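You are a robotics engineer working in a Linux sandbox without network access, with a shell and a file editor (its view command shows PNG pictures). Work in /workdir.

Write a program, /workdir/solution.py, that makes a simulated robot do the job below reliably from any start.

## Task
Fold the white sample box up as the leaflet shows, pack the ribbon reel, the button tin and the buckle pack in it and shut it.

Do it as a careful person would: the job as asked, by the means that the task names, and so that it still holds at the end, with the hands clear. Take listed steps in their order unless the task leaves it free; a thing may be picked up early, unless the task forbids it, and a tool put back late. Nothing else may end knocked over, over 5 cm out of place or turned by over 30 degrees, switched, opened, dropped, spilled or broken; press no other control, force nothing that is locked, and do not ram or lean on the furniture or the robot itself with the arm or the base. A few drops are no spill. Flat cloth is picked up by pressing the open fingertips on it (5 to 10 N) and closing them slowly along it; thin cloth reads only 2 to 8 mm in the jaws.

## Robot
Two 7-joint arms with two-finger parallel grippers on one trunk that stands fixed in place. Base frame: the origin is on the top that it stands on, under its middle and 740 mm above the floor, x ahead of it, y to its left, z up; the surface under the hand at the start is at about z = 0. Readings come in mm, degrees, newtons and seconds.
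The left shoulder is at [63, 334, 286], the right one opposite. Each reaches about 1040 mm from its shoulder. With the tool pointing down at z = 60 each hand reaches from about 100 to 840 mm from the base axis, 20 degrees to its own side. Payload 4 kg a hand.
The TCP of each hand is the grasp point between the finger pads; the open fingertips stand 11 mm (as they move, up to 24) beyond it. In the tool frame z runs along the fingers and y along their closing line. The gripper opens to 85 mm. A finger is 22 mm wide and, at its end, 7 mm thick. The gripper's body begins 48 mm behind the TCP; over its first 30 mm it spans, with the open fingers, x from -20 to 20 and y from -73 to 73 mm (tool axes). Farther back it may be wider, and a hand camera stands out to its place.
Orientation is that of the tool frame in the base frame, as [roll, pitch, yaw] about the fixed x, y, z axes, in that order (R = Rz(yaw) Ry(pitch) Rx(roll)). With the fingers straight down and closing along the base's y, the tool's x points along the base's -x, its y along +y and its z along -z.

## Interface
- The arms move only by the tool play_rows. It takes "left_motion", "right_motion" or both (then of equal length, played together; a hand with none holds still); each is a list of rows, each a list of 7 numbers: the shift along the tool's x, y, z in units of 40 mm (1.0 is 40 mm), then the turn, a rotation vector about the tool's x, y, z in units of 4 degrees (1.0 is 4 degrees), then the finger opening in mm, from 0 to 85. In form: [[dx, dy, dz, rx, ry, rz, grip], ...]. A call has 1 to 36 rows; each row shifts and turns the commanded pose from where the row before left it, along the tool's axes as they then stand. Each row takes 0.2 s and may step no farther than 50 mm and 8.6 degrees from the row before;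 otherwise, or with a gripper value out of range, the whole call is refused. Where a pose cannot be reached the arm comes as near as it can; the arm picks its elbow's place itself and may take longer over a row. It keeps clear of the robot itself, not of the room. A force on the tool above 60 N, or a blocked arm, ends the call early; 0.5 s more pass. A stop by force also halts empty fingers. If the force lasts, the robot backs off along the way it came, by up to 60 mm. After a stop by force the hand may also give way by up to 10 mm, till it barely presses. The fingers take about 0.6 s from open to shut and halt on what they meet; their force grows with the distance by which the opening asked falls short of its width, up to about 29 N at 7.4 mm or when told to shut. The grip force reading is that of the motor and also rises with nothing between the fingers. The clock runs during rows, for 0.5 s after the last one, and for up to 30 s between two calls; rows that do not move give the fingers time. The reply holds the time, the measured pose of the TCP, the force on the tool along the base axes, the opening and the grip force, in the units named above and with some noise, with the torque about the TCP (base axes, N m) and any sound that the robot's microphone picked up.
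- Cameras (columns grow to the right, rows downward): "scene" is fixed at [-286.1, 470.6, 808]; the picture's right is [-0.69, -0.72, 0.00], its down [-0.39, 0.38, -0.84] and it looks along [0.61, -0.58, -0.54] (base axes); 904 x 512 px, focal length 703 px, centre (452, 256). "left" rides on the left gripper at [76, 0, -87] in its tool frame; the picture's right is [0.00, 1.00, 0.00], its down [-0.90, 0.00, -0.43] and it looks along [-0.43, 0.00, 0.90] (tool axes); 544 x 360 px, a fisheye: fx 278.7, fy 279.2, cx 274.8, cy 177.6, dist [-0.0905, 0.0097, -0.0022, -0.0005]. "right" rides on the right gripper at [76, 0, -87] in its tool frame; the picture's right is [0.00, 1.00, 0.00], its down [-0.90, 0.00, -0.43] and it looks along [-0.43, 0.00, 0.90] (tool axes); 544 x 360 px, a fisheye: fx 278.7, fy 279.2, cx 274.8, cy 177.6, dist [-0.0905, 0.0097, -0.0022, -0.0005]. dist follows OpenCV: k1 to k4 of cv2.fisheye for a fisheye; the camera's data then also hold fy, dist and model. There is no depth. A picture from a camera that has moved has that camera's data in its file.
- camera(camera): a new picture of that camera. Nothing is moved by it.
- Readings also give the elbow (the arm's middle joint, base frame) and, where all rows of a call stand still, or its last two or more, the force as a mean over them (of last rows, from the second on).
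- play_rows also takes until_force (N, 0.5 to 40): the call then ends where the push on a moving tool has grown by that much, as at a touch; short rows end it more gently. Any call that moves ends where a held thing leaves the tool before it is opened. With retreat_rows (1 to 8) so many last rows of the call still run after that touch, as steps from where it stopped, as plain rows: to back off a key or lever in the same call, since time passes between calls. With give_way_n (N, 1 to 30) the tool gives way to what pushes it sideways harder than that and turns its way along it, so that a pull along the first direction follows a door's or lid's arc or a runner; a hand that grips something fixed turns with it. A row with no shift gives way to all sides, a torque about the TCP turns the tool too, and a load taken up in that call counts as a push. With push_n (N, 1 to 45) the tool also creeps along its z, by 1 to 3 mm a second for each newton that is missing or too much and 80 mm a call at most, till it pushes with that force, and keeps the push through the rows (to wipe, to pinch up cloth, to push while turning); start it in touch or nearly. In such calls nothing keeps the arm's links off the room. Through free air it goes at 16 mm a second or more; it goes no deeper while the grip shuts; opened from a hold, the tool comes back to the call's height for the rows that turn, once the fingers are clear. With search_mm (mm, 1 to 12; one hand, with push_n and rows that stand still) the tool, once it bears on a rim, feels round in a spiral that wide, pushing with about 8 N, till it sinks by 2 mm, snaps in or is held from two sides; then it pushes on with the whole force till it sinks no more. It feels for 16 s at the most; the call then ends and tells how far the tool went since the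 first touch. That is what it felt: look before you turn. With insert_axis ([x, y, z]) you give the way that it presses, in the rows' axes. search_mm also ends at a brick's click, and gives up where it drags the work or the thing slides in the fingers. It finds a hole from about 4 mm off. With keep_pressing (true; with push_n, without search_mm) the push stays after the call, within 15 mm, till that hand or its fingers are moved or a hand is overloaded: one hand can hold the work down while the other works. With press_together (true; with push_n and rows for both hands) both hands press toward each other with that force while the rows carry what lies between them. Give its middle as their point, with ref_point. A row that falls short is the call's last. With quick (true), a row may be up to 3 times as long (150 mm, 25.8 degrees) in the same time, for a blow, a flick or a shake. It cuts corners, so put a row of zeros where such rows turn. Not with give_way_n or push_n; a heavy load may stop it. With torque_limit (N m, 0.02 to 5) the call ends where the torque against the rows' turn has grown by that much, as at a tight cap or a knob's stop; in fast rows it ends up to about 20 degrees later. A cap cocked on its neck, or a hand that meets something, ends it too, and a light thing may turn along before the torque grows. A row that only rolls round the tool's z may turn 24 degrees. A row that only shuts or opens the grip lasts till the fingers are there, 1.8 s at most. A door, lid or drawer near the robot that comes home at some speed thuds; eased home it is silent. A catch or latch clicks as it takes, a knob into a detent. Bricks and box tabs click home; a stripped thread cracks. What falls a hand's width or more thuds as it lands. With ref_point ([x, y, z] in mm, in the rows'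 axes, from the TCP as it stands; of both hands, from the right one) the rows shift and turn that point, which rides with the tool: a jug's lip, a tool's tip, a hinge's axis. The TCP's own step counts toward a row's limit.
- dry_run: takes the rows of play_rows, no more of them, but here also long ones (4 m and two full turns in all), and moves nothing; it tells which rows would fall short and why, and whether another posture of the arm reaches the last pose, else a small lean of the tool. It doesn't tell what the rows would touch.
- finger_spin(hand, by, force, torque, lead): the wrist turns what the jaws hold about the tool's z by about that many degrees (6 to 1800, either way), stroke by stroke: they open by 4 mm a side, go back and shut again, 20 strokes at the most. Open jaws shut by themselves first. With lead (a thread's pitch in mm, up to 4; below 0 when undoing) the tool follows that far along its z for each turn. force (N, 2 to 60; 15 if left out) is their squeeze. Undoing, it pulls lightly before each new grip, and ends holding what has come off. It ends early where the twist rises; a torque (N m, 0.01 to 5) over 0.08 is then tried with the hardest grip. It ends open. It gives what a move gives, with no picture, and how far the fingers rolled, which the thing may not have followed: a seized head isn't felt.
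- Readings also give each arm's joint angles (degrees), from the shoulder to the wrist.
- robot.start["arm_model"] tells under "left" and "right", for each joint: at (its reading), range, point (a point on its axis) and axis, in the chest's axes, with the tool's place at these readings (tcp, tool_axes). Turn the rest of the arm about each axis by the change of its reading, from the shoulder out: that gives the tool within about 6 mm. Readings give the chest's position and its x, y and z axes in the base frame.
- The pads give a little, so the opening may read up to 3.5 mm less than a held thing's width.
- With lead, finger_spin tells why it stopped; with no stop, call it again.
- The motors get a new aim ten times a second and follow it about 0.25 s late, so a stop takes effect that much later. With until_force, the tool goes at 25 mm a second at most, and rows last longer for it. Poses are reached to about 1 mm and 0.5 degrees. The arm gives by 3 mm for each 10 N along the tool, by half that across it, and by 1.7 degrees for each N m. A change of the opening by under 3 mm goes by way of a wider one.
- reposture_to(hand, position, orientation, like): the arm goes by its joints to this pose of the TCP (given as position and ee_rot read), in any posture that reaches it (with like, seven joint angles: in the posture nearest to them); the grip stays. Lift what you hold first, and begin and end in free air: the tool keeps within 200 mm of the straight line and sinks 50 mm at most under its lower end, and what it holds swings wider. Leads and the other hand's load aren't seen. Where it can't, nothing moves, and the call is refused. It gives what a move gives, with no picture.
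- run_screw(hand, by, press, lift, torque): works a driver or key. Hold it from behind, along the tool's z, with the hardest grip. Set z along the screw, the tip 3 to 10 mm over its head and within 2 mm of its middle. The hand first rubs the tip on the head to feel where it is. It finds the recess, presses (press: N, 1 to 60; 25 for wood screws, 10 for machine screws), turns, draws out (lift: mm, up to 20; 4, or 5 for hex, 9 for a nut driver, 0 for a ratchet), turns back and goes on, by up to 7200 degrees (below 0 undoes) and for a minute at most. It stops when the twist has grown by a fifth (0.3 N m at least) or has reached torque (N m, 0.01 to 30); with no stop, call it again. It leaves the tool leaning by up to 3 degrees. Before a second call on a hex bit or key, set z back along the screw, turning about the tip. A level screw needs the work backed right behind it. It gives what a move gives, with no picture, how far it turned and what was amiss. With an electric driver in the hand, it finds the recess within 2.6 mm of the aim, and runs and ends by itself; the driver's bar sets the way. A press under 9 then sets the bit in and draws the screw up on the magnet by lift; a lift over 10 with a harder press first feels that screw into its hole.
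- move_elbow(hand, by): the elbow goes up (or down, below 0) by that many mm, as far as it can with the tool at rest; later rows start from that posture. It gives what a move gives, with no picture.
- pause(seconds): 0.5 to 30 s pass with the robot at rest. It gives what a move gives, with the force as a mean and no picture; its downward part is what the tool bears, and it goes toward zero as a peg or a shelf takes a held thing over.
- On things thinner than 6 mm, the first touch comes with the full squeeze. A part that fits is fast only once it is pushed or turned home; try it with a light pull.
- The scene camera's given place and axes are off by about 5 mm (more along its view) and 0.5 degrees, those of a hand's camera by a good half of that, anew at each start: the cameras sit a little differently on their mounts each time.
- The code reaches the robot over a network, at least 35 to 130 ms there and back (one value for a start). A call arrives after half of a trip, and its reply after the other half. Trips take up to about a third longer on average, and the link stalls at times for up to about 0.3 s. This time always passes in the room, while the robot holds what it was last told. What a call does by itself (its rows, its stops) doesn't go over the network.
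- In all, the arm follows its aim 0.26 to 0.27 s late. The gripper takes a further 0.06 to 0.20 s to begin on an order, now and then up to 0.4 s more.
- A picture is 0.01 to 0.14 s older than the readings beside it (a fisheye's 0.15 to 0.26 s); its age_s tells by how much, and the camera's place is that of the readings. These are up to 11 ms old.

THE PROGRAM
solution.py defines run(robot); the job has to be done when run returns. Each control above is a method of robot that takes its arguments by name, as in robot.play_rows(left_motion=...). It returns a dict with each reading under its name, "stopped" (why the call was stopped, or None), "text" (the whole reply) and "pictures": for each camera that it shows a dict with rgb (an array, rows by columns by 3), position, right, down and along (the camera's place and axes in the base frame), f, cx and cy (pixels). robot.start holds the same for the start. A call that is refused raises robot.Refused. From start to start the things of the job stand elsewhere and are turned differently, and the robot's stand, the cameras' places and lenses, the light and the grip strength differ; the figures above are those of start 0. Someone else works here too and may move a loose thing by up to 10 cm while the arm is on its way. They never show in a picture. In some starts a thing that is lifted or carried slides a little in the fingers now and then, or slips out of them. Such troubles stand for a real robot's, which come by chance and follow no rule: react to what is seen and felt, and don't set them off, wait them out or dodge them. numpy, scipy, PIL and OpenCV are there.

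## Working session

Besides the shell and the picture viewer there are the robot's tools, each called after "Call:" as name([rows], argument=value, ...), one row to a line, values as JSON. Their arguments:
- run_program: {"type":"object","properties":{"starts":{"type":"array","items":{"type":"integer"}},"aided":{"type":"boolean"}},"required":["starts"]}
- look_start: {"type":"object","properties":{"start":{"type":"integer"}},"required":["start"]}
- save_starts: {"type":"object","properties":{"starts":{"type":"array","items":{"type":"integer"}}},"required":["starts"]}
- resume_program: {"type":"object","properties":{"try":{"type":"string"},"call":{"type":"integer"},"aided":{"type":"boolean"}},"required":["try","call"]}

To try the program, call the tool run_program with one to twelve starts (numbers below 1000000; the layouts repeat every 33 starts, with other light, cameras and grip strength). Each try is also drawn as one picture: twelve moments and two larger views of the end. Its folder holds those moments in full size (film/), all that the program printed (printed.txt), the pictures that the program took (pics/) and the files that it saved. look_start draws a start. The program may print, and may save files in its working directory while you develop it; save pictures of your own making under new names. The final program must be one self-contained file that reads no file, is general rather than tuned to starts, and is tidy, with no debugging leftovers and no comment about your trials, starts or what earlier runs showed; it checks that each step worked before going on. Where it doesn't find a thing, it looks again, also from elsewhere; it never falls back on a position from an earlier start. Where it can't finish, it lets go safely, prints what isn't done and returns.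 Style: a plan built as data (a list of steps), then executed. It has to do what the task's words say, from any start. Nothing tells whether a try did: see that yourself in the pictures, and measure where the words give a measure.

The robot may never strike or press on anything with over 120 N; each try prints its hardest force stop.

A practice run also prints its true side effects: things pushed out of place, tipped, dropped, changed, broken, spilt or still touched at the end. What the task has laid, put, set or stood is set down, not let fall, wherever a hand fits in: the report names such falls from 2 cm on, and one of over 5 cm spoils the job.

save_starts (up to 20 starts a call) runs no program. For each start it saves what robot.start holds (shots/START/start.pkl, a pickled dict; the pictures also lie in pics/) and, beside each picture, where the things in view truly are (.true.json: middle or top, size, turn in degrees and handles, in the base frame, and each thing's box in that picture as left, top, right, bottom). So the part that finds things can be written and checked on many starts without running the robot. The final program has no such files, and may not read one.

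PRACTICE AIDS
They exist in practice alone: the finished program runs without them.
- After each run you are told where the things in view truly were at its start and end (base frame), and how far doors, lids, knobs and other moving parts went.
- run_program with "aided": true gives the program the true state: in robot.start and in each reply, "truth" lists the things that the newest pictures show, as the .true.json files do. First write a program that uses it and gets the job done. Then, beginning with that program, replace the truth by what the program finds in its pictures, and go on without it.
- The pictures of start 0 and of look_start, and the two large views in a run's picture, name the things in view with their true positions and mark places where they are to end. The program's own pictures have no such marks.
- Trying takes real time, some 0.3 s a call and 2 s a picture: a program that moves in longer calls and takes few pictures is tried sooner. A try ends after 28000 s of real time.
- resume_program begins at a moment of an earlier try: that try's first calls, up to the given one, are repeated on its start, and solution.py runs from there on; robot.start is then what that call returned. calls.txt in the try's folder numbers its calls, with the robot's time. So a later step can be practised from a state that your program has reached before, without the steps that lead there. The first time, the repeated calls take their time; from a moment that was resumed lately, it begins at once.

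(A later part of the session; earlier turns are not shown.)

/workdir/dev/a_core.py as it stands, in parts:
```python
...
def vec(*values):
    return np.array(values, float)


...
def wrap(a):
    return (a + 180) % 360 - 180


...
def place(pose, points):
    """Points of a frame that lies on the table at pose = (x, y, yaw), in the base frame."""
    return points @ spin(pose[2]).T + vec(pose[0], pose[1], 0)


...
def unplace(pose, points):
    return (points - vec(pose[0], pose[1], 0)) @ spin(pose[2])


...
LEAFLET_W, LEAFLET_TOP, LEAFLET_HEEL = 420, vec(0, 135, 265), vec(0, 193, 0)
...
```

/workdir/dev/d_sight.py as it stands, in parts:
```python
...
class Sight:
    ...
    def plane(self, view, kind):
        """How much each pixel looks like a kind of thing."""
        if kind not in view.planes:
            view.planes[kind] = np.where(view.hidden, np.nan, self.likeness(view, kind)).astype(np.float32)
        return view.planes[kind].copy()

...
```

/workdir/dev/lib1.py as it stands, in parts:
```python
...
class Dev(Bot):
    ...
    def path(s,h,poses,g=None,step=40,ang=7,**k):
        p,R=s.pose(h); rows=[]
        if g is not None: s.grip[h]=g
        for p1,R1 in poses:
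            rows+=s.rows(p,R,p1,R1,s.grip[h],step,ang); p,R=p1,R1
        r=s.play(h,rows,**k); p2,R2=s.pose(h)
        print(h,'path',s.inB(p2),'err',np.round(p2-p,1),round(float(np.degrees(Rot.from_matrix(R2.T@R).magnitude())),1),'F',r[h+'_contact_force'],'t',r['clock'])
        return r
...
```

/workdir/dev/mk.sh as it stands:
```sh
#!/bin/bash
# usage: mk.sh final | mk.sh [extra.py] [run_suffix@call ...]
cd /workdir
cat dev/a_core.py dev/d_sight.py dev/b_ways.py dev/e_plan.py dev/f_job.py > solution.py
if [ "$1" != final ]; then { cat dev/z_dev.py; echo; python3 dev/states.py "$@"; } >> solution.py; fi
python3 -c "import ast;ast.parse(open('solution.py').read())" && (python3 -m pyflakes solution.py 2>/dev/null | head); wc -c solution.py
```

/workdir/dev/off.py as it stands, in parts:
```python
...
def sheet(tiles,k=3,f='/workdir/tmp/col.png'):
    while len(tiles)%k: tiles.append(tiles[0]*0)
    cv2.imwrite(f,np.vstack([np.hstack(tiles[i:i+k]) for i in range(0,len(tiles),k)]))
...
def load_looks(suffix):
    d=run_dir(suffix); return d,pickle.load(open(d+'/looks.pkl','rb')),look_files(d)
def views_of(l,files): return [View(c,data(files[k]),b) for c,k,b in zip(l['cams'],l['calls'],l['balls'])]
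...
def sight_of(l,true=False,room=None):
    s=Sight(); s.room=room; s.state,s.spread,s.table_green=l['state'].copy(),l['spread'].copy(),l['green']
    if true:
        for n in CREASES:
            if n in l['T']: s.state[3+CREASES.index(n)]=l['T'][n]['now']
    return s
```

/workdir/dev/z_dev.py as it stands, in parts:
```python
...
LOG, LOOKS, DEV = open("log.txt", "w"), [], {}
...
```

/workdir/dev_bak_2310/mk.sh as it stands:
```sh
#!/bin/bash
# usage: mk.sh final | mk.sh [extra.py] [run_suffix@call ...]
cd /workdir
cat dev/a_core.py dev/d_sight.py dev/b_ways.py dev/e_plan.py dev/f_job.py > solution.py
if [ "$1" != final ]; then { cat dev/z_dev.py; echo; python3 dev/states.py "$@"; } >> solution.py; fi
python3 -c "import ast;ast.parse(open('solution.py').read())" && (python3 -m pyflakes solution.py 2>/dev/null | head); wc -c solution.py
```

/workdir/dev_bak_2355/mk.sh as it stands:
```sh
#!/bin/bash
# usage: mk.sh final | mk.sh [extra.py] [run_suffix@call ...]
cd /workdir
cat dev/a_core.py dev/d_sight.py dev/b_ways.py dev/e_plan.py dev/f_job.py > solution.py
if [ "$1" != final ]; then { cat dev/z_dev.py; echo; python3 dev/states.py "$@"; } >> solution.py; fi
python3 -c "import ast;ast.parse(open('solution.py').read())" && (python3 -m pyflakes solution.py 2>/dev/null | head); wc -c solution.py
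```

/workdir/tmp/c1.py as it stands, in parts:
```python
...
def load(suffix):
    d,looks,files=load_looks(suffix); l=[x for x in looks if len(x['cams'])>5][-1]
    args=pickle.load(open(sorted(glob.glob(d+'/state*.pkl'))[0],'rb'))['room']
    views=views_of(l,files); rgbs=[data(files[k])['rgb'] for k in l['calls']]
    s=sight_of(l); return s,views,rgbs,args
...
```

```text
truly, at the start (base frame, mm): white sample box middle [162.0, -148.0, 2.0], turned -165.0 degrees; ribbon reel middle [256.0, 178.0, 19.0], turned 105.0 degrees; white sample box inside top [163.0, -149.0, 3.0], turned -165.0 degrees; button tin middle [174.0, 156.0, 18.0], turned 105.0 degrees; buckle pack middle [79.0, 131.0, 18.0], turned 105.0 degrees; sample box leaflet middle [522.0, -162.0, 133.0], turned -110.0 degrees; teal t-shirt middle [528.0, 304.0, 36.0]; sample basket middle [520.0, 300.0, 30.0], turned -90.0 degrees; white sample box left back ear middle [310.0, -223.0, 2.0], turned to 0.0 degrees (shut 90.0, open 0.0); white sample box left lid wing middle [329.0, -332.0, 2.0], turned to 0.0 degrees (shut 90.0, open 0.0); white sample box left side middle [280.0, -115.0, 2.0], turned to 0.0 degrees (shut 90.0, open 0.0); trimmings board middle [164.0, 154.0, 5.0], turned 105.0 degrees; white sample box left front ear middle [250.0, -7.0, 2.0], turned to -0.0 degrees (shut 90.0, open 0.0); white sample box back wall middle [192.0, -256.0, 2.0], turned to -0.0 degrees (shut 90.0, open 0.0); white sample box lid middle [220.0, -359.0, 2.0], turned to 0.0 degrees (shut 90.0, open 0.0); white sample box lid flap middle [248.0, -458.0, 2.0], turned to 0.0 degrees (shut 90.0, open 0.0)
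truly, at the end (base frame, mm): white sample box middle [236.0, -329.0, 2.0], turned -175.0 degrees; sample box leaflet middle [522.0, -162.0, 133.0], turned -110.0 degrees; white sample box wall top middle [228.0, -245.0, 52.0], turned to 92.9 degrees (shut 90.0, open 0.0); white sample box lid middle [237.0, -336.0, 49.0], turned to 94.6 degrees (shut 90.0, open 0.0); white sample box back wall middle [244.0, -416.0, 27.0], turned to 87.7 degrees (shut 90.0, open 0.0); white sample box left side middle [332.0, -320.0, 27.0], turned to 90.3 degrees (shut 90.0, open 0.0); white sample box front wall middle [228.0, -242.0, 27.0], turned to 89.5 degrees (shut 90.0, open 0.0); white sample box inner wall middle [229.0, -249.0, 27.0], turned to 86.3 degrees (shut 90.0, open 0.0); white sample box lid flap middle [229.0, -254.0, 25.0], turned to 85.1 degrees (shut 90.0, open 0.0); white sample box right side middle [141.0, -337.0, 27.0], turned to 91.4 degrees (shut 90.0, open 0.0)
truly, parts that move: white sample box left back ear turns from 90 (shut) to 0 (open) degrees: 0 at the start, -74 to 155.4 on the way, 89.5 at the end; white sample box left lid wing turns from 90 (shut) to 0 (open) degrees: 0 at the start, 0 to 167.3 on the way, 97.3 at the end; white sample box left side turns from 90 (shut) to 0 (open) degrees: 0 at the start, 0 to 159.6 on the way, 90.3 at the end; white sample box left front ear turns from 90 (shut) to 0 (open) degrees: -0 at the start, -74.1 to 146.1 on the way, 89.6 at the end; white sample box back wall turns from 90 (shut) to 0 (open) degrees: -0 at the start, -0.5 to 90.6 on the way, 87.7 at the end; white sample box lid turns from 90 (shut) to 0 (open) degrees: 0 at the start, -0.7 to 94.6 on the way, 94.6 at the end; white sample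 box lid flap turns from 90 (shut) to 0 (open) degrees: 0 at the start, 0 to 115.9 on the way, 85.1 at the end; white sample box wall top turns from 90 (shut) to 0 (open) degrees: -0 at the start, -0 to 97.6 on the way, 92.9 at the end
The box is folded, packed and shut.

start 208: the program ran to its end; ended at 959 s after 661 calls; force stops 0; side effects: none; picture: runs/097_start208/film.png
truly, at the start (base frame, mm): white sample box middle [124.0, 124.0, 2.0], turned 118.0 degrees; ribbon reel middle [327.0, 296.0, 19.0], turned 23.0 degrees; white sample box inside top [122.0, 124.0, 3.0], turned 118.0 degrees; button tin middle [294.0, 375.0, 18.0], turned 23.0 degrees; buckle pack middle [255.0, 465.0, 18.0], turned 23.0 degrees; sample box leaflet middle [380.0, -97.0, 133.0], turned -147.0 degrees; white sample box left front ear middle [280.0, 69.0, 2.0], turned to -0.0 degrees (shut 90.0, open 0.0); white sample box inner wall middle [274.0, 204.0, 2.0], turned to -0.0 degrees (shut 90.0, open 0.0); white sample box wall top middle [248.0, 190.0, 2.0], turned to -0.0 degrees (shut 90.0, open 0.0); white sample box front wall middle [223.0, 177.0, 2.0], turned to -0.0 degrees (shut 90.0, open 0.0); white sample box left side middle [181.0, 16.0, 2.0], turned to 0.0 degrees (shut 90.0, open 0.0); teal t-shirt middle [659.0, 195.0, 36.0]; sample basket middle [651.0, 198.0, 30.0], turned -135.0 degrees; white sample box right front ear middle [166.0, 285.0, 2.0], turned to -0.0 degrees (shut 90.0, open 0.0); white sample box left back ear middle [82.0, -36.0, 2.0], turned to 0.0 degrees (shut 90.0, open 0.0); trimmings board middle [290.0, 384.0, 5.0], turned 23.0 degrees
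truly, at the end (base frame, mm): white sample box middle [-103.0, -150.0, 2.0], turned 79.0 degrees; white sample box inside top [-105.0, -149.0, 3.0], turned 79.0 degrees; white sample box back wall middle [-189.0, -132.0, 27.0], turned to 87.7 degrees (shut 90.0, open 0.0); white sample box lid middle [-110.0, -148.0, 49.0], turned to 94.6 degrees (shut 90.0, open 0.0); white sample box left side middle [-122.0, -244.0, 27.0], turned to 90.4 degrees (shut 90.0, open 0.0); white sample box right side middle [-84.0, -55.0, 27.0], turned to 90.2 degrees (shut 90.0, open 0.0); white sample box wall top middle [-21.0, -166.0, 53.0], turned to 90.5 degrees (shut 90.0, open 0.0); sample box leaflet middle [380.0, -97.0, 133.0], turned -147.0 degrees; white sample box front wall middle [-18.0, -167.0, 27.0], turned to 89.4 degrees (shut 90.0, open 0.0); white sample box lid flap middle [-29.0, -164.0, 25.0], turned to 85.1 degrees (shut 90.0, open 0.0); white sample box inner wall middle [-25.0, -165.0, 27.0], turned to 88.7 degrees (shut 90.0, open 0.0)
truly, parts that move: white sample box left front ear turns from 90 (shut) to 0 (open) degrees: -0 at the start, -75.4 to 146.2 on the way, 89.6 at the end; white sample box inner wall turns from 90 (shut) to 0 (open) degrees: -0 at the start, -0 to 109 on the way, 88.7 at the end; white sample box wall top turns from 90 (shut) to 0 (open) degrees: -0 at the start, -0 to 97.7 on the way, 90.5 at the end; white sample box front wall turns from 90 (shut) to 0 (open) degrees: -0 at the start, -0 to 91.3 on the way, 89.4 at the end; white sample box left side turns from 90 (shut) to 0 (open) degrees: 0 at the start, 0 to 160 on the way, 90.4 at the end; white sample box right front ear turns from 90 (shut) to 0 (open) degrees: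 -0 at the start, -70.5 to 143.3 on the way, 89.6 at the end; white sample box left back ear turns from 90 (shut) to 0 (open) degrees: 0 at the start, -75.3 to 154.5 on the way, 89.5 at the end; white sample box back wall turns from 90 (shut) to 0 (open) degrees: -0 at the start, -0.3 to 90.5 on the way, 87.7 at the end
The box is folded, packed and shut.

start 209: the program ran to its end; ended at 824 s after 564 calls; force stops 0; side effects: none; picture: runs/097_start209/film.png
truly, at the start (base frame, mm): white sample box middle [168.0, 135.0, 2.0], turned 9.0 degrees; ribbon reel middle [266.0, -120.0, 19.0], turned 114.0 degrees; white sample box inside top [168.0, 137.0, 3.0], turned 9.0 degrees; button tin middle [188.0, -155.0, 18.0], turned 114.0 degrees; buckle pack middle [99.0, -195.0, 18.0], turned 114.0 degrees; white sample box right side middle [289.0, 154.0, 2.0], turned to 0.0 degrees (shut 90.0, open 0.0); white sample box right front ear middle [306.0, 43.0, 2.0], turned to -0.0 degrees (shut 90.0, open 0.0); white sample box right back ear middle [272.0, 264.0, 2.0], turned to 0.0 degrees (shut 90.0, open 0.0); white sample box front wall middle [185.0, 24.0, 2.0], turned to -0.0 degrees (shut 90.0, open 0.0); white sample box right lid wing middle [245.0, 372.0, 2.0], turned to 0.0 degrees (shut 90.0, open 0.0); white sample box wall top middle [190.0, -4.0, 2.0], turned to -0.0 degrees (shut 90.0, open 0.0); white sample box back wall middle [151.0, 246.0, 2.0], turned to -0.0 degrees (shut 90.0, open 0.0); trimmings board middle [179.0, -159.0, 5.0], turned 114.0 degrees; white sample box inner wall middle [194.0, -32.0, 2.0], turned to -0.0 degrees (shut 90.0, open 0.0); white sample box lid middle [135.0, 352.0, 2.0], turned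 to 0.0 degrees (shut 90.0, open 0.0)
truly, at the end (base frame, mm): white sample box middle [258.0, 311.0, 2.0], turned -12.0 degrees; white sample box wall top middle [240.0, 229.0, 52.0], turned to 91.5 degrees (shut 90.0, open 0.0); white sample box lid middle [259.0, 318.0, 49.0], turned to 94.6 degrees (shut 90.0, open 0.0); white sample box back wall middle [276.0, 397.0, 27.0], turned to 87.7 degrees (shut 90.0, open 0.0); white sample box front wall middle [240.0, 226.0, 27.0], turned to 89.5 degrees (shut 90.0, open 0.0); white sample box inner wall middle [241.0, 233.0, 27.0], turned to 87.7 degrees (shut 90.0, open 0.0); white sample box lid flap middle [242.0, 237.0, 25.0], turned to 85.1 degrees (shut 90.0, open 0.0); white sample box right side middle [352.0, 291.0, 27.0], turned to 90.4 degrees (shut 90.0, open 0.0); white sample box left lid wing middle [171.0, 334.0, 29.0], turned to 95.5 degrees (shut 90.0, open 0.0); white sample box left side middle [164.0, 331.0, 27.0], turned to 90.7 degrees (shut 90.0, open 0.0)
truly, parts that move: white sample box right side turns from 90 (shut) to 0 (open) degrees: 0 at the start, 0 to 160.6 on the way, 90.4 at the end; white sample box right front ear turns from 90 (shut) to 0 (open) degrees: -0 at the start, -77.2 to 145 on the way, 89.6 at the end; white sample box right back ear turns from 90 (shut) to 0 (open) degrees: 0 at the start, -77.1 to 153.4 on the way, 89.5 at the end; white sample box front wall turns from 90 (shut) to 0 (open) degrees: -0 at the start, -0.1 to 91.6 on the way, 89.5 at the end; white sample box right lid wing turns from 90 (shut) to 0 (open) degrees: 0 at the start, 0 to 169.6 on the way, 98.4 at the end; white sample box wall top turns from 90 (shut) to 0 (open) degrees: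 -0 at the start, -0 to 96.6 on the way, 91.5 at the end; white sample box back wall turns from 90 (shut) to 0 (open) degrees: -0 at the start, -0.4 to 90.5 on the way, 87.7 at the end; white sample box inner wall turns from 90 (shut) to 0 (open) degrees: -0 at the start, -1.6 to 109.1 on the way, 87.7 at the end
The box is folded, packed and shut.

start 210: the program ran to its end; ended at 984 s after 657 calls; force stops 0; side effects: none; picture: runs/097_start210/film.png
truly, at the start (base frame, mm): white sample box middle [374.0, 369.0, 2.0], turned 115.0 degrees; ribbon reel middle [599.0, 705.0, 19.0], turned -127.0 degrees; white sample box inside top [373.0, 368.0, 3.0], turned 115.0 degrees; button tin middle [667.0, 654.0, 18.0], turned -127.0 degrees; buckle pack middle [746.0, 596.0, 18.0], turned -127.0 degrees; white sample box right front ear middle [425.0, 527.0, 2.0], turned to -0.0 degrees (shut 90.0, open 0.0); white sample box right side middle [323.0, 480.0, 2.0], turned to 0.0 degrees (shut 90.0, open 0.0); white sample box left back ear middle [324.0, 211.0, 2.0], turned to 0.0 degrees (shut 90.0, open 0.0); sample box leaflet middle [607.0, 181.0, 133.0], turned -121.0 degrees; white sample box left lid wing middle [219.0, 174.0, 2.0], turned to 0.0 degrees (shut 90.0, open 0.0); white sample box front wall middle [476.0, 416.0, 2.0], turned to -0.0 degrees (shut 90.0, open 0.0); white sample box wall top middle [502.0, 428.0, 2.0], turned to -0.0 degrees (shut 90.0, open 0.0); white sample box inner wall middle [528.0, 440.0, 2.0], turned to -0.0 degrees (shut 90.0, open 0.0); white sample box left side middle [425.0, 258.0, 2.0], turned to 0.0 degrees (shut 90.0, open 0.0); white sample box right back ear middle [221.0, 433.0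, 2.0], turned to 0.0 degrees (shut 90.0, open 0.0); checked neckerchief middle [228.0, -255.0, 21.0]
truly, at the end (base frame, mm): white sample box wall top middle [384.0, 375.0, 53.0], turned to 90.2 degrees (shut 90.0, open 0.0); white sample box front wall middle [386.0, 378.0, 27.0], turned to 89.4 degrees (shut 90.0, open 0.0); white sample box inner wall middle [383.0, 371.0, 27.0], turned to 89.0 degrees (shut 90.0, open 0.0); white sample box lid flap middle [381.0, 367.0, 25.0], turned to 85.3 degrees (shut 90.0, open 0.0); trimmings board middle [675.0, 648.0, 5.0], turned -127.0 degrees; white sample box lid middle [344.0, 293.0, 49.0], turned to 94.5 degrees (shut 90.0, open 0.0); white sample box right side middle [261.0, 342.0, 27.0], turned to 89.8 degrees (shut 90.0, open 0.0); white sample box right lid wing middle [265.0, 335.0, 29.0], turned to 96.2 degrees (shut 90.0, open 0.0); white sample box left side middle [434.0, 257.0, 27.0], turned to 89.6 degrees (shut 90.0, open 0.0); white sample box back wall middle [309.0, 221.0, 27.0], turned to 87.8 degrees (shut 90.0, open 0.0)
truly, parts that move: white sample box right front ear turns from 90 (shut) to 0 (open) degrees: -0 at the start, -72.7 to 145.5 on the way, 89.6 at the end; white sample box right side turns from 90 (shut) to 0 (open) degrees: 0 at the start, 0 to 159.2 on the way, 89.8 at the end; white sample box left back ear turns from 90 (shut) to 0 (open) degrees: 0 at the start, -73.6 to 149.7 on the way, 89.5 at the end; white sample box left lid wing turns from 90 (shut) to 0 (open) degrees: 0 at the start, 0 to 170 on the way, 99 at the end; white sample box front wall turns from 90 (shut) to 0 (open) degrees: -0 at the start, -0.1 to 90.8 on the way, 89.4 at the end; white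 sample box wall top turns from 90 (shut) to 0 (open) degrees: -0 at the start, -0 to 97.5 on the way, 90.2 at the end; white sample box inner wall turns from 90 (shut) to 0 (open) degrees: -0 at the start, -0.2 to 109.7 on the way, 89 at the end; white sample box left side turns from 90 (shut) to 0 (open) degrees: 0 at the start, 0 to 159.5 on the way, 89.6 at the end
The box is folded, packed and shut.

start 211: the program ran to its end; ended at 958 s after 624 calls; force stops 0; side effects: none; picture: runs/097_start211/film.png
truly, at the start (base frame, mm): white sample box middle [216.0, 144.0, 2.0], turned 11.0 degrees; ribbon reel middle [237.0, -158.0, 19.0], turned 86.0 degrees; white sample box inside top [216.0, 145.0, 3.0], turned 11.0 degrees; button tin middle [152.0, -152.0, 18.0], turned 86.0 degrees; buckle pack middle [55.0, -145.0, 18.0], turned 86.0 degrees; white sample box right front ear middle [358.0, 57.0, 2.0], turned to -0.0 degrees (shut 90.0, open 0.0); white sample box right side middle [336.0, 167.0, 2.0], turned to -0.0 degrees (shut 90.0, open 0.0); white sample box right back ear middle [314.0, 277.0, 2.0], turned to 0.0 degrees (shut 90.0, open 0.0); white sample box front wall middle [238.0, 34.0, 2.0], turned to -0.0 degrees (shut 90.0, open 0.0); white sample box wall top middle [243.0, 5.0, 2.0], turned to -0.0 degrees (shut 90.0, open 0.0); white sample box inner wall middle [249.0, -23.0, 2.0], turned to -0.0 degrees (shut 90.0, open 0.0); white sample box back wall middle [194.0, 254.0, 2.0], turned to -0.0 degrees (shut 90.0, open 0.0); white sample box right lid wing middle [283.0, 384.0, 2.0], turned to 0.0 degrees (shut 90.0, open 0.0)
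truly, at the end (base frame, mm): white sample box back wall middle [276.0, 315.0, 27.0], turned to 87.7 degrees (shut 90.0, open 0.0); white sample box wall top middle [162.0, 187.0, 53.0], turned to 90.3 degrees (shut 90.0, open 0.0); white sample box lid middle [222.0, 255.0, 49.0], turned to 94.6 degrees (shut 90.0, open 0.0); white sample box front wall middle [160.0, 185.0, 27.0], turned to 89.4 degrees (shut 90.0, open 0.0); white sample box inner wall middle [165.0, 190.0, 27.0], turned to 88.9 degrees (shut 90.0, open 0.0); white sample box right lid wing middle [288.0, 194.0, 29.0], turned to 98.0 degrees (shut 90.0, open 0.0); white sample box lid flap middle [168.0, 193.0, 25.0], turned to 85.1 degrees (shut 90.0, open 0.0); white sample box right side middle [290.0, 186.0, 27.0], turned to 90.3 degrees (shut 90.0, open 0.0); white sample box left side middle [146.0, 313.0, 27.0], turned to 90.4 degrees (shut 90.0, open 0.0); trimmings board middle [142.0, -152.0, 5.0], turned 86.0 degrees; sample box leaflet middle [-187.0, 176.0, 133.0], turned 98.0 degrees
truly, parts that move: white sample box right front ear turns from 90 (shut) to 0 (open) degrees: -0 at the start, -72.4 to 143.7 on the way, 89.6 at the end; white sample box right side turns from 90 (shut) to 0 (open) degrees: -0 at the start, -0 to 159.1 on the way, 90.3 at the end; white sample box right back ear turns from 90 (shut) to 0 (open) degrees: 0 at the start, -72.4 to 152.6 on the way, 89.5 at the end; white sample box front wall turns from 90 (shut) to 0 (open) degrees: -0 at the start, -0.1 to 91.5 on the way, 89.4 at the end; white sample box wall top turns from 90 (shut) to 0 (open) degrees: -0 at the start, -0 to 97.8 on the way, 90.3 at the end; white sample box inner wall turns from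 90 (shut) to 0 (open) degrees: -0 at the start, -1.6 to 108.9 on the way, 88.9 at the end; white sample box back wall turns from 90 (shut) to 0 (open) degrees: -0 at the start, -1.1 to 90.5 on the way, 87.7 at the end; white sample box right lid wing turns from 90 (shut) to 0 (open) degrees: 0 at the start, 0 to 168.3 on the way, 98 at the end
The box is folded, packed and shut.
```

View /workdir/runs/097_start201/film.png

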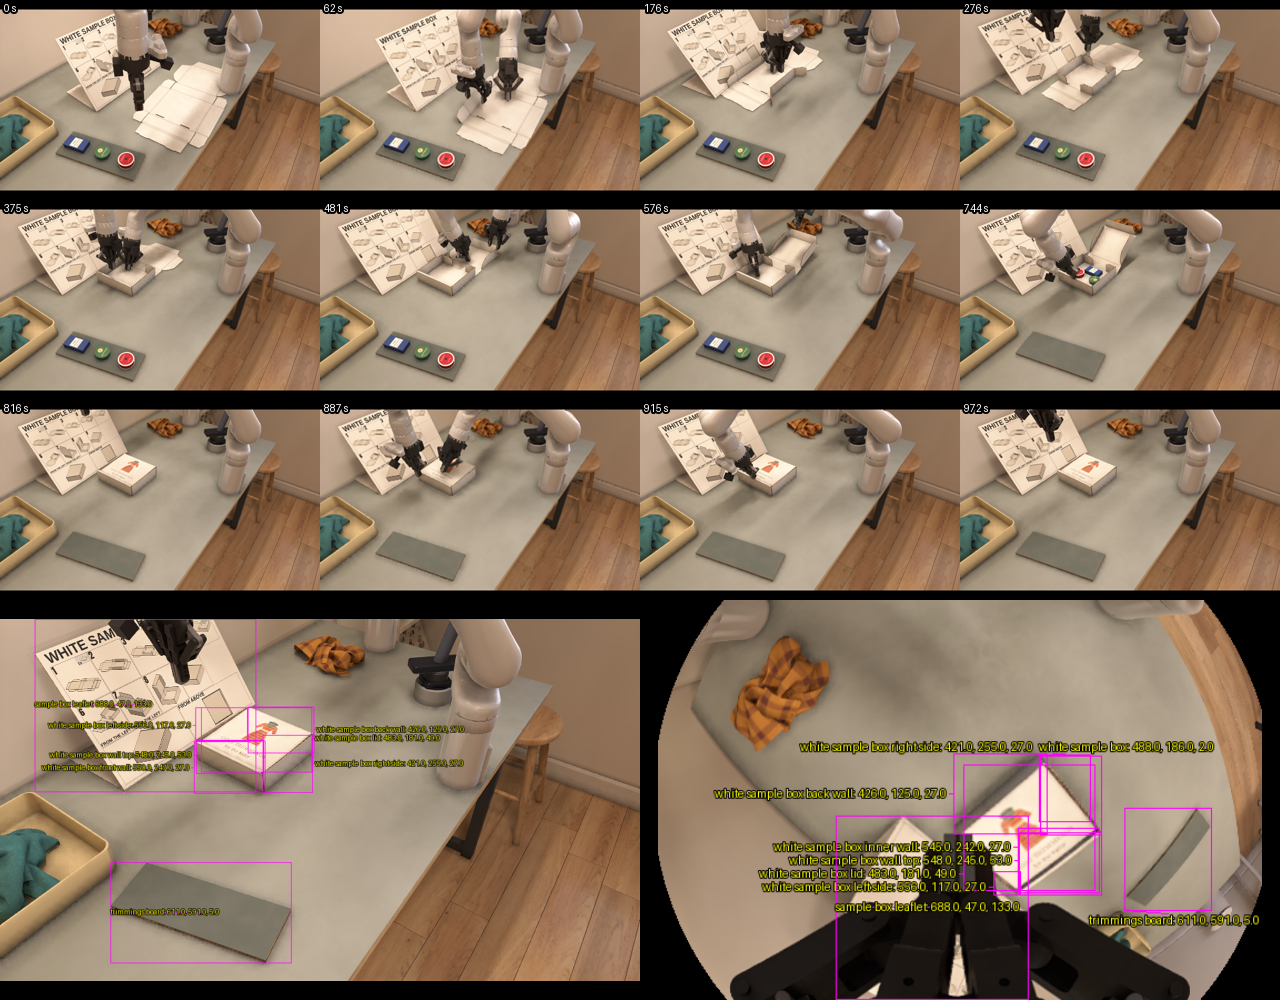

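View /workdir/runs/097_start204/film.png

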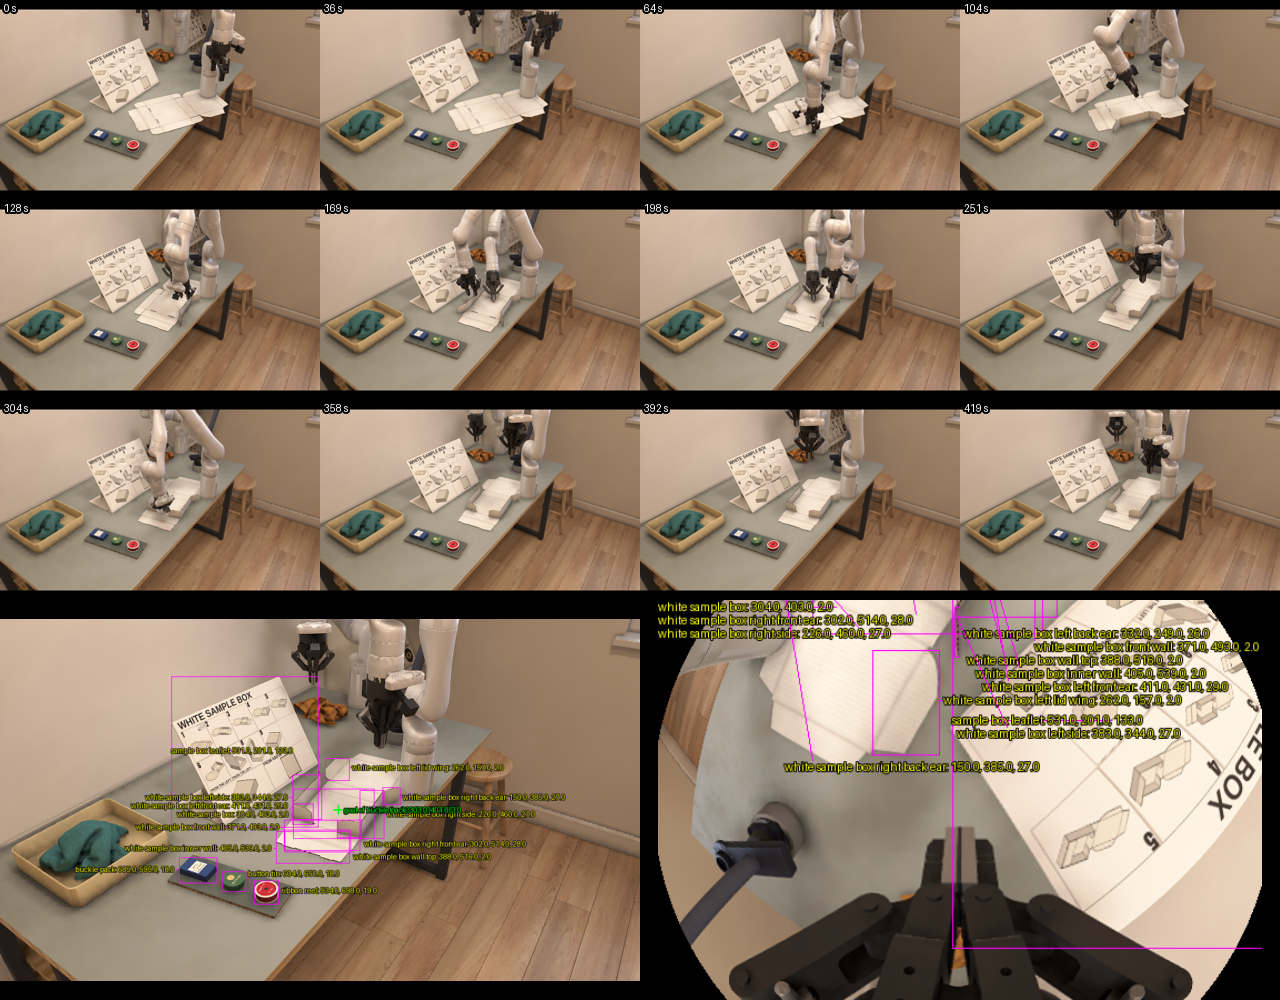

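```bash
cd /workdir; cp solution.py tmp/final_097.py; ls runs/097_start204; ls runs/097_start204/pics | grep -c png; tail -5 runs/097_start204/calls.txt; ls runs/097_start201/pics | head -40 | tr '\n' ' '
```

```text
calls.txt
film
film.png
pics
printed.txt
solution.py
79
291 413.8 s play_rows
292 414.6 s play_rows
293 416.6 s play_rows
294 417.8 s play_rows
295 419.4 s move_elbow
000_left.json 000_left.png 000_right.json 000_right.png 000_scene.json 000_scene.png 007_left.json 007_left.png 010_left.json 010_left.png 012_left.json 012_left.png 015_right.json 015_right.png 017_right.json 017_right.png 020_right.json 020_right.png 021_scene.json 021_scene.png 024_left.json 024_left.png 025_right.json 025_right.png 026_scene.json 026_scene.png 036_left.json 036_left.png 037_right.json 037_right.png 038_scene.json 038_scene.png 061_left.json 061_left.png 062_right.json 062_right.png 063_scene.json 063_scene.png 069_left.json 069_left.png 
```

```bash
cd /workdir; cat > dev/u_lock.py <<'EOF'
DEV["until"] = lambda job, todo: todo[0].stage > 2
EOF
dev/mk.sh dev/u_lock.py; cat dev/off.py | head -50; cat tmp/lk.py
```

```text
114459 solution.py
"""offline harness"""
import sys,glob,json,pickle,time,re; sys.path.insert(0,'/workdir/dev')
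from layouts import *
for f in ('a_core','d_sight','b_ways','e_plan'): exec(open(f'/workdir/dev/{f}.py').read())
np.set_printoptions(precision=1,suppress=True,linewidth=200)
def data(f):
    c=json.load(open(f[:-4]+'.json')); c['rgb']=np.ascontiguousarray(cv2.imread(f)[...,::-1]); return c
CAM_AT=vec(76,0,-87); CAM_AX=np.array([[0,1,0],[-0.903,0,-0.43],[-0.43,0,0.903]])
def tool_of(c):
    R=np.array([c[k] for k in ('right','down','along')]).T@CAM_AX
    return vec(*c['position'])-R@CAM_AT,R
def balls_of(tools,gap=85):
    out=[FIXED_BALLS]
    for h,(p,R) in tools.items():
        out.append(np.c_[arm_centres(h,hand_centres(p[None],R[None],gap),posture(h,p[None],R[None])[1])[0],ARM_RADII])
    return np.vstack(out)
def survey_views(n):
    fs=sorted(glob.glob(f'/workdir/runs/048_start{n}/pics/*.png')); cs=[(f[:-4].split('_')[-1],data(f)) for f in fs]
    tools={h:tool_of(c) for h,c in cs[:2]}; views=[]
    for i,(h,c) in enumerate(cs):
        if i==3: tools['right']=tool_of(cs[6][1])
        if h in HANDS: tools[h]=tool_of(c)
        views.append(View(h,c,balls_of(tools)))
    return views
def true_pose(T):
    b=T['white sample box']; pts=[(vec(0,0),vec(*b['centre'][:2]))]
    for k,(x,y) in {'lid':(0,219.05),'lid flap':(0,322),'inner wall':(0,-169.5),'right side':(122.25,0),'left side':(-122.25,0),'front wall':(0,-112.1),'back wall':(0,112.1),'wall top':(0,-141)}.items():
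        if 'white sample box '+k in T: pts.append((vec(x,y),vec(*T['white sample box '+k]['centre'][:2])))
    a,c=(np.array(v) for v in zip(*pts)); A=(a-a.mean(0))@vec(1,0)+1j*((a-a.mean(0))@vec(0,1)); C=(c-c.mean(0))@np.array([1,1j])
    yaw=np.degrees(np.angle((C*A.conj()).sum())) if len(a)>2 else b['yaw']
    return vec(*(c.mean(0)-spin(yaw)[:2,:2]@a.mean(0)),yaw)
def diff(a,b): return vec(a[0]-b[0],a[1]-b[1],wrap(a[2]-b[2]))
SURVEYS=(33,34,35,36,38,42,43,47,49,50,55,64)
ROOMS=(0,1,2,3,5,9,10,14,16,17,22,31)
def load_room(n):
    d=pickle.load(open(f'/workdir/tmp/room{n}.pkl','rb')); return Room(d['table'],d['leaflet'],d['board'],d['clutter']),d
def draw_room(room,boxes=(),label='',scale=3.0,pts=()):
    nx,ny=int(800/scale),int(460/scale)
    G=place(room.table,np.mgrid[-nx:nx,-ny:ny,:1][...,0].transpose(1,2,0)*scale)
    im=np.dstack([room.look_up(room.plan,G),room.look_up(room.space,G+20*Z),room.look_up(room.space,G+120*Z)]).transpose(1,0,2)[::-1]
    im=np.ascontiguousarray((np.clip(im,0,8)*20+70).astype(np.uint8))
    px=lambda p:(unplace(room.table,p)[...,:2]/scale*vec(1,-1)+vec(nx,ny))
    cv2.polylines(im,[px(place(room.table,np.c_[TABLE,np.zeros(4)])).astype(np.int32)],True,(0,0,0))
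    for h in HANDS:
        cv2.circle(im,tuple(px(SHOULDER[h]).astype(int)),int(715/scale),(0,140,0) if h=='left' else (160,0,160)); cv2.putText(im,h[0].upper(),tuple(px(SHOULDER[h]).astype(int)+[-5,5]),0,0.5,(255,255,255),2)
    cv2.arrowedLine(im,tuple(px(vec(0,0,0)).astype(int)),tuple(px(vec(120,0,0)).astype(int)),(0,0,0))
    for pose,col in boxes:
        for name,(*_,o) in PANELS.items(): cv2.polylines(im,[px(place(pose,np.c_[o,np.zeros(len(o))])).astype(np.int32)],True,col,2 if name=='floor' else 1)
    for p,col in pts: cv2.circle(im,tuple(px(vec(p[0],p[1],0)).astype(int)),1,col,-1)
    cv2.putText(im,label,(5,ny*2-6),0,0.55,(0,0,255),2)
import sys; sys.path.insert(0,'/workdir/dev')
from off import *
rows=[]
for a in sys.argv[1:]:
    suf,c=a.split('@'); d,L,files=load_looks(suf); room=room_of(d)
    l=[l for l in L if l['count']==int(c)][0]; V=views_of(l,files); s=sight_of(l,room=room)
    print(a,s.fit(V)); tiles=[]
    for v,k in zip(V,l['calls']):
        im=cv2.imread(files[k]); im=np.clip(im*1.25,0,255).astype(np.uint8); pts,nrm=s.outline(v)
        if len(nrm):
            at=s.pixels(v,place(s.box,pts(s.state))); off,_,n=s.edges(v,3); print('  ',v.camera,'in view',n,'edges',len(off),'agree',(abs(off)<1.5).sum())
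            good=getattr(s,'dbg',None)
            steps=np.arange(-5,5.1,.5); lines=np.exp(v.read(v.light,at[:,None]+steps[:,None]*nrm[:,None])); seen=np.isfinite(lines).all(1); lines=np.nan_to_num(lines,nan=1)
            fall=(lines[:,:-4]-lines[:,4:])/lines.max(1,keepdims=True); mid=fall[:,5:-5]
            for p,se,f,g in zip(at+3*nrm,seen,mid.max(1),mid.min(1)):
                if se: cv2.circle(im,tuple(np.round(p).astype(int)),1,(0,200,0) if f>.05 else (255,0,0) if g<-.05 else (0,0,255),-1)
        tiles.append(cv2.resize(im,(im.shape[1]*360//im.shape[0],360),interpolation=cv2.INTER_AREA))
    rows.append(np.hstack(tiles)[:,:1724])
cv2.imwrite('/workdir/tmp/col.png',np.vstack(rows))
```

Call:
run_program(starts=[201,204], aided=true)

```text
start 201: the program ran to its end; ended at 263 s after 171 calls; force stops 0; side effects: trim box is still touched; picture: runs/098_start201/film.png
truly, at the start (base frame, mm): white sample box middle [295.0, 423.0, 2.0], turned 140.0 degrees; ribbon reel middle [529.0, 639.0, 19.0], turned -120.0 degrees; white sample box inside top [294.0, 422.0, 3.0], turned 140.0 degrees; button tin middle [602.0, 596.0, 18.0], turned -120.0 degrees; buckle pack middle [687.0, 546.0, 18.0], turned -120.0 degrees; white sample box inner wall middle [404.0, 552.0, 2.0], turned to -0.0 degrees (shut 90.0, open 0.0); white sample box wall top middle [386.0, 531.0, 2.0], turned to -0.0 degrees (shut 90.0, open 0.0); sample box leaflet middle [533.0, 175.0, 133.0], turned -138.0 degrees; trimmings board middle [611.0, 591.0, 5.0], turned -120.0 degrees; white sample box front wall middle [368.0, 509.0, 2.0], turned to -0.0 degrees (shut 90.0, open 0.0); white sample box left front ear middle [461.0, 430.0, 2.0], turned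 to -0.0 degrees (shut 90.0, open 0.0); white sample box left lid wing middle [237.0, 181.0, 2.0], turned to 0.0 degrees (shut 90.0, open 0.0); white sample box right front ear middle [274.0, 588.0, 2.0], turned to -0.0 degrees (shut 90.0, open 0.0); white sample box left back ear middle [316.0, 259.0, 2.0], turned to 0.0 degrees (shut 90.0, open 0.0); white sample box left side middle [388.0, 344.0, 2.0], turned to 0.0 degrees (shut 90.0, open 0.0); white sample box right side middle [202.0, 502.0, 2.0], turned to 0.0 degrees (shut 90.0, open 0.0)
truly, at the end (base frame, mm): white sample box middle [488.0, 169.0, 2.0], turned 132.0 degrees; ribbon reel middle [529.0, 639.0, 19.0], turned -120.0 degrees; white sample box inside top [487.0, 168.0, 3.0], turned 132.0 degrees; button tin middle [602.0, 596.0, 18.0], turned -120.0 degrees; buckle pack middle [687.0, 546.0, 18.0], turned -120.0 degrees; white sample box front wall middle [572.0, 243.0, 2.0], turned to 0.2 degrees (shut 90.0, open 0.0); white sample box right back ear middle [379.0, 164.0, 28.0], turned to 86.9 degrees (shut 90.0, open 0.0); white sample box right front ear middle [508.0, 277.0, 28.0], turned to 84.0 degrees (shut 90.0, open 0.0); white sample box left front ear middle [599.0, 175.0, 28.0], turned to 82.3 degrees (shut 90.0, open 0.0); white sample box wall top middle [594.0, 262.0, 2.0], turned to 0.6 degrees (shut 90.0, open 0.0); white sample box back wall middle [404.0, 94.0, 2.0], turned to 0.0 degrees (shut 90.0, open 0.0); white sample box right side middle [424.0, 242.0, 27.0], turned to 87.9 degrees (shut 90.0, open 0.0); white sample box left side middle [553.0, 96.0, 27.0], turned to 87.6 degrees (shut 90.0, open 0.0); white sample box inner wall middle [615.0, 281.0, 2.0],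 turned to 0.2 degrees (shut 90.0, open 0.0); white sample box right lid wing middle [247.0, 105.0, 2.0], turned to 0.0 degrees (shut 90.0, open 0.0); white sample box left back ear middle [471.0, 61.0, 28.0], turned to 87.3 degrees (shut 90.0, open 0.0)
truly, parts that move: white sample box inner wall turns from 90 (shut) to 0 (open) degrees: -0 at the start, -0 to 0.2 on the way, 0.2 at the end; white sample box wall top turns from 90 (shut) to 0 (open) degrees: -0 at the start, -0 to 0.8 on the way, 0.6 at the end; white sample box front wall turns from 90 (shut) to 0 (open) degrees: -0 at the start, -0.9 to 0.4 on the way, 0.2 at the end; white sample box left front ear turns from 90 (shut) to 0 (open) degrees: -0 at the start, -73.7 to 145 on the way, 82.3 at the end; white sample box left lid wing turns from 90 (shut) to 0 (open) degrees: 0 at the start, 0 to 0 on the way, 0 at the end; white sample box right front ear turns from 90 (shut) to 0 (open) degrees: -0 at the start, -74.6 to 148.5 on the way, 84 at the end; white sample box left back ear turns from 90 (shut) to 0 (open) degrees: 0 at the start, -73.6 to 153.7 on the way, 87.3 at the end; white sample box left side turns from 90 (shut) to 0 (open) degrees: 0 at the start, 0 to 159.5 on the way, 87.6 at the end
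calls 171 t262 cpu90 slides 1 maxerr 1.9 short 0

start 204: the program ran to its end; ended at 326 s after 224 calls; force stops 0; side effects: trim box is still touched; picture: runs/098_start204/film.png
truly, at the start (base frame, mm): white sample box middle [327.0, 454.0, 2.0], turned 103.0 degrees; ribbon reel middle [534.0, 698.0, 19.0], turned -124.0 degrees; white sample box inside top [326.0, 454.0, 3.0], turned 103.0 degrees; button tin middle [604.0, 650.0, 18.0], turned -124.0 degrees; buckle pack middle [685.0, 595.0, 18.0], turned -124.0 degrees; white sample box right back ear middle [191.0, 547.0, 2.0], turned to 0.0 degrees (shut 90.0, open 0.0); sample box leaflet middle [531.0, 201.0, 133.0], turned -137.0 degrees; white sample box right side middle [299.0, 573.0, 2.0], turned to 0.0 degrees (shut 90.0, open 0.0); white sample box right lid wing middle [85.0, 512.0, 2.0], turned to 0.0 degrees (shut 90.0, open 0.0); white sample box back wall middle [218.0, 428.0, 2.0], turned to -0.0 degrees (shut 90.0, open 0.0); white sample box right front ear middle [409.0, 599.0, 2.0], turned to -0.0 degrees (shut 90.0, open 0.0); white sample box lid middle [114.0, 404.0, 2.0], turned to -0.0 degrees (shut 90.0, open 0.0); white sample box lid flap middle [14.0, 380.0, 2.0], turned to 0.0 degrees (shut 90.0, open 0.0); checked neckerchief middle [228.0, -255.0, 21.0]
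truly, at the end (base frame, mm): white sample box middle [281.0, 305.0, 2.0], turned -32.0 degrees; ribbon reel middle [534.0, 698.0, 19.0], turned -124.0 degrees; white sample box inside top [282.0, 307.0, 3.0], turned -32.0 degrees; button tin middle [604.0, 650.0, 18.0], turned -124.0 degrees; buckle pack middle [685.0, 595.0, 18.0], turned -124.0 degrees; white sample box front wall middle [222.0, 210.0, 2.0], turned to 0.2 degrees (shut 90.0, open 0.0); white sample box right back ear middle [385.0, 340.0, 29.0], turned to 88.3 degrees (shut 90.0, open 0.0); white sample box right front ear middle [294.0, 195.0, 29.0], turned to 82.4 degrees (shut 90.0, open 0.0); white sample box left front ear middle [175.0, 267.0, 29.0], turned to 78.8 degrees (shut 90.0, open 0.0); white sample box wall top middle [207.0, 185.0, 2.0], turned to 0.2 degrees (shut 90.0, open 0.0); white sample box back wall middle [341.0, 401.0, 2.0], turned to 0.0 degrees (shut 90.0, open 0.0); white sample box inner wall middle [192.0, 161.0, 2.0], turned to -0.0 degrees (shut 90.0, open 0.0); white sample box left side middle [198.0, 357.0, 27.0], turned to 85.4 degrees (shut 90.0, open 0.0); white sample box right side middle [365.0, 253.0, 27.0], turned to 86.2 degrees (shut 90.0, open 0.0); white sample box left back ear middle [267.0, 414.0, 29.0], turned to 86.7 degrees (shut 90.0, open 0.0); white sample box right lid wing middle [494.0, 435.0, 2.0], turned to 0.0 degrees (shut 90.0, open 0.0)
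truly, parts that move: white sample box right back ear turns from 90 (shut) to 0 (open) degrees: 0 at the start, -72.8 to 155.2 on the way, 88.3 at the end; white sample box right side turns from 90 (shut) to 0 (open) degrees: 0 at the start, 0 to 159.2 on the way, 86.2 at the end; white sample box right lid wing turns from 90 (shut) to 0 (open) degrees: 0 at the start, 0 to 0 on the way, 0 at the end; white sample box back wall turns from 90 (shut) to 0 (open) degrees: -0 at the start, -0 to 0.5 on the way, 0 at the end; white sample box right front ear turns from 90 (shut) to 0 (open) degrees: -0 at the start, -72.8 to 145.3 on the way, 82.4 at the end; white sample box lid turns from 90 (shut) to 0 (open) degrees: -0 at the start, -0.5 to -0 on the way, -0 at the end; white sample box lid flap turns from 90 (shut) to 0 (open) degrees: 0 at the start, 0 to 0 on the way, 0 at the end; white sample box left back ear turns from 90 (shut) to 0 (open) degrees: 0 at the start, -67.9 to 153.1 on the way, 86.7 at the end
calls 224 t325 cpu34 slides 2 maxerr 1.5 short 0
```

```bash
cd /workdir; sed -n '50,200p' dev/off.py; cat > tmp/rm1.py <<'EOF'
import sys; sys.path.insert(0,'/workdir/dev')
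from off import *
for r in sys.argv[1:]:
    f=sorted(glob.glob(f'/workdir/runs/{r}/state*.pkl'))[0]; S=pickle.load(open(f,'rb'))
    t,l,b,c=S['room']; T=S['T'].get('sample box leaflet')
    print(r,f[-8:],'table',t,'leaflet',l,'-> middle',place(l,LEAFLET_TOP/2)[:2],'true',T and (T['centre'],T['yaw']),'board',b,len(c))
EOF
python3 tmp/rm1.py 098_start201 098_start204
```

```text
    cv2.putText(im,label,(5,ny*2-6),0,0.55,(0,0,255),2)
    return im
def sheet(tiles,k=3,f='/workdir/tmp/col.png'):
    while len(tiles)%k: tiles.append(tiles[0]*0)
    cv2.imwrite(f,np.vstack([np.hstack(tiles[i:i+k]) for i in range(0,len(tiles),k)]))
def run_dir(suffix): return sorted(glob.glob(f'/workdir/runs/*{suffix}'))[-1]
def look_files(d):
    calls=[int(l.split()[0]) for l in open(d+'/calls.txt') if 'camera' in l]
    fs=[f for f in sorted(glob.glob(d+'/pics/*.png'),key=lambda f:int(f.split('/')[-1].split('_')[0])) if '/000_' not in f]
    return dict(zip(calls[-len(fs):],fs))
def load_looks(suffix):
    d=run_dir(suffix); return d,pickle.load(open(d+'/looks.pkl','rb')),look_files(d)
def views_of(l,files): return [View(c,data(files[k]),b) for c,k,b in zip(l['cams'],l['calls'],l['balls'])]
def room_of(d): return Room(*pickle.load(open(sorted(glob.glob(d+'/state*.pkl'))[0],'rb'))['room'])
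def sight_of(l,true=False,room=None):
    s=Sight(); s.room=room; s.state,s.spread,s.table_green=l['state'].copy(),l['spread'].copy(),l['green']
    if true:
        for n in CREASES:
            if n in l['T']: s.state[3+CREASES.index(n)]=l['T'][n]['now']
    return s
098_start201 0017.pkl table [454. 240. 225.] leaflet [773.   46.  226.5] -> middle [822.   -0.5] true ([533.0, 175.0, 133.0], -138.0) board [606.3 592.   60. ] 3341
098_start204 0017.pkl table [460.  252.  224.5] leaflet [460. 269. 223.] -> middle [506.  219.6] true ([531.0, 201.0, 133.0], -137.0) board [611.3 641.7  54. ] 3082
```

```bash
cd /workdir; cat > tmp/rm2.py <<'EOF'
import sys; sys.path.insert(0,'/workdir/dev')
from off import *
import os
out=[]
for d in sorted(glob.glob('/workdir/runs/*')):
    fs=sorted(glob.glob(d+'/state*.pkl'))
    if not fs or int(fs[0][-8:-4])>45 or not os.path.exists(d+'/looks.pkl') or not os.path.isdir(d+'/pics'): continue
    try: S=pickle.load(open(fs[0],'rb')); t,l,b,c=S['room']
    except Exception as e: continue
    T=S['T'].get('sample box leaflet')
    if not T: print(d,'no truth'); continue
    e=unplace(vec(*T['centre'][:2],T['yaw']),place(l,LEAFLET_TOP/2))[:2]
    q=unplace(t,vec(*T['centre'][:2],0))[:2]
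    out.append(f"{d.split('/')[-1][:3]}_{d.split('start')[-1]}:{e[0]:.0f},{e[1]:.0f},{wrap(l[2]-T['yaw']):.0f}|{q[0]:.0f},{q[1]:.0f},{wrap(T['yaw']-t[2]):.0f}")
print(len(out)); print('  '.join(out))
EOF
python3 tmp/rm2.py; df -h /workdir | tail -1
```

```text
/dev/vda        252G   10G   72G  13% /Traceback (most recent call last):
  File "/workdir/tmp/rm2.py", line 7, in <module>
    if not fs or int(fs[0][-8:-4])>45 or not os.path.exists(d+'/looks.pkl') or not os.path.isdir(d+'/pics'): continue
                 ~~~^^^^^^^^^^^^^^
ValueError: invalid literal for int() with base 10: 'side'
```

```bash
cd /workdir; cat > tmp/lv1.py <<'EOF'
import sys; sys.path.insert(0,'/workdir/dev')
from off import *
d,L,files=load_looks(sys.argv[1]); l=L[0]; V=views_of(l,files); s=sight_of(l); tiles=[]
for v,k in zip(V,l['calls']):
    im=cv2.imread(files[k]); p=s.plane(v,'paper'); m=np.dstack([np.isnan(p)*120,(p<0)*200,(p>0)*255]).astype(np.uint8)
    tiles.append(np.vstack([cv2.resize(x,(380,250),interpolation=cv2.INTER_AREA) for x in (im,m)]))
sheet(tiles,4)
EOF
python3 tmp/lv1.py 098_start201
```

```text
(no output)
```

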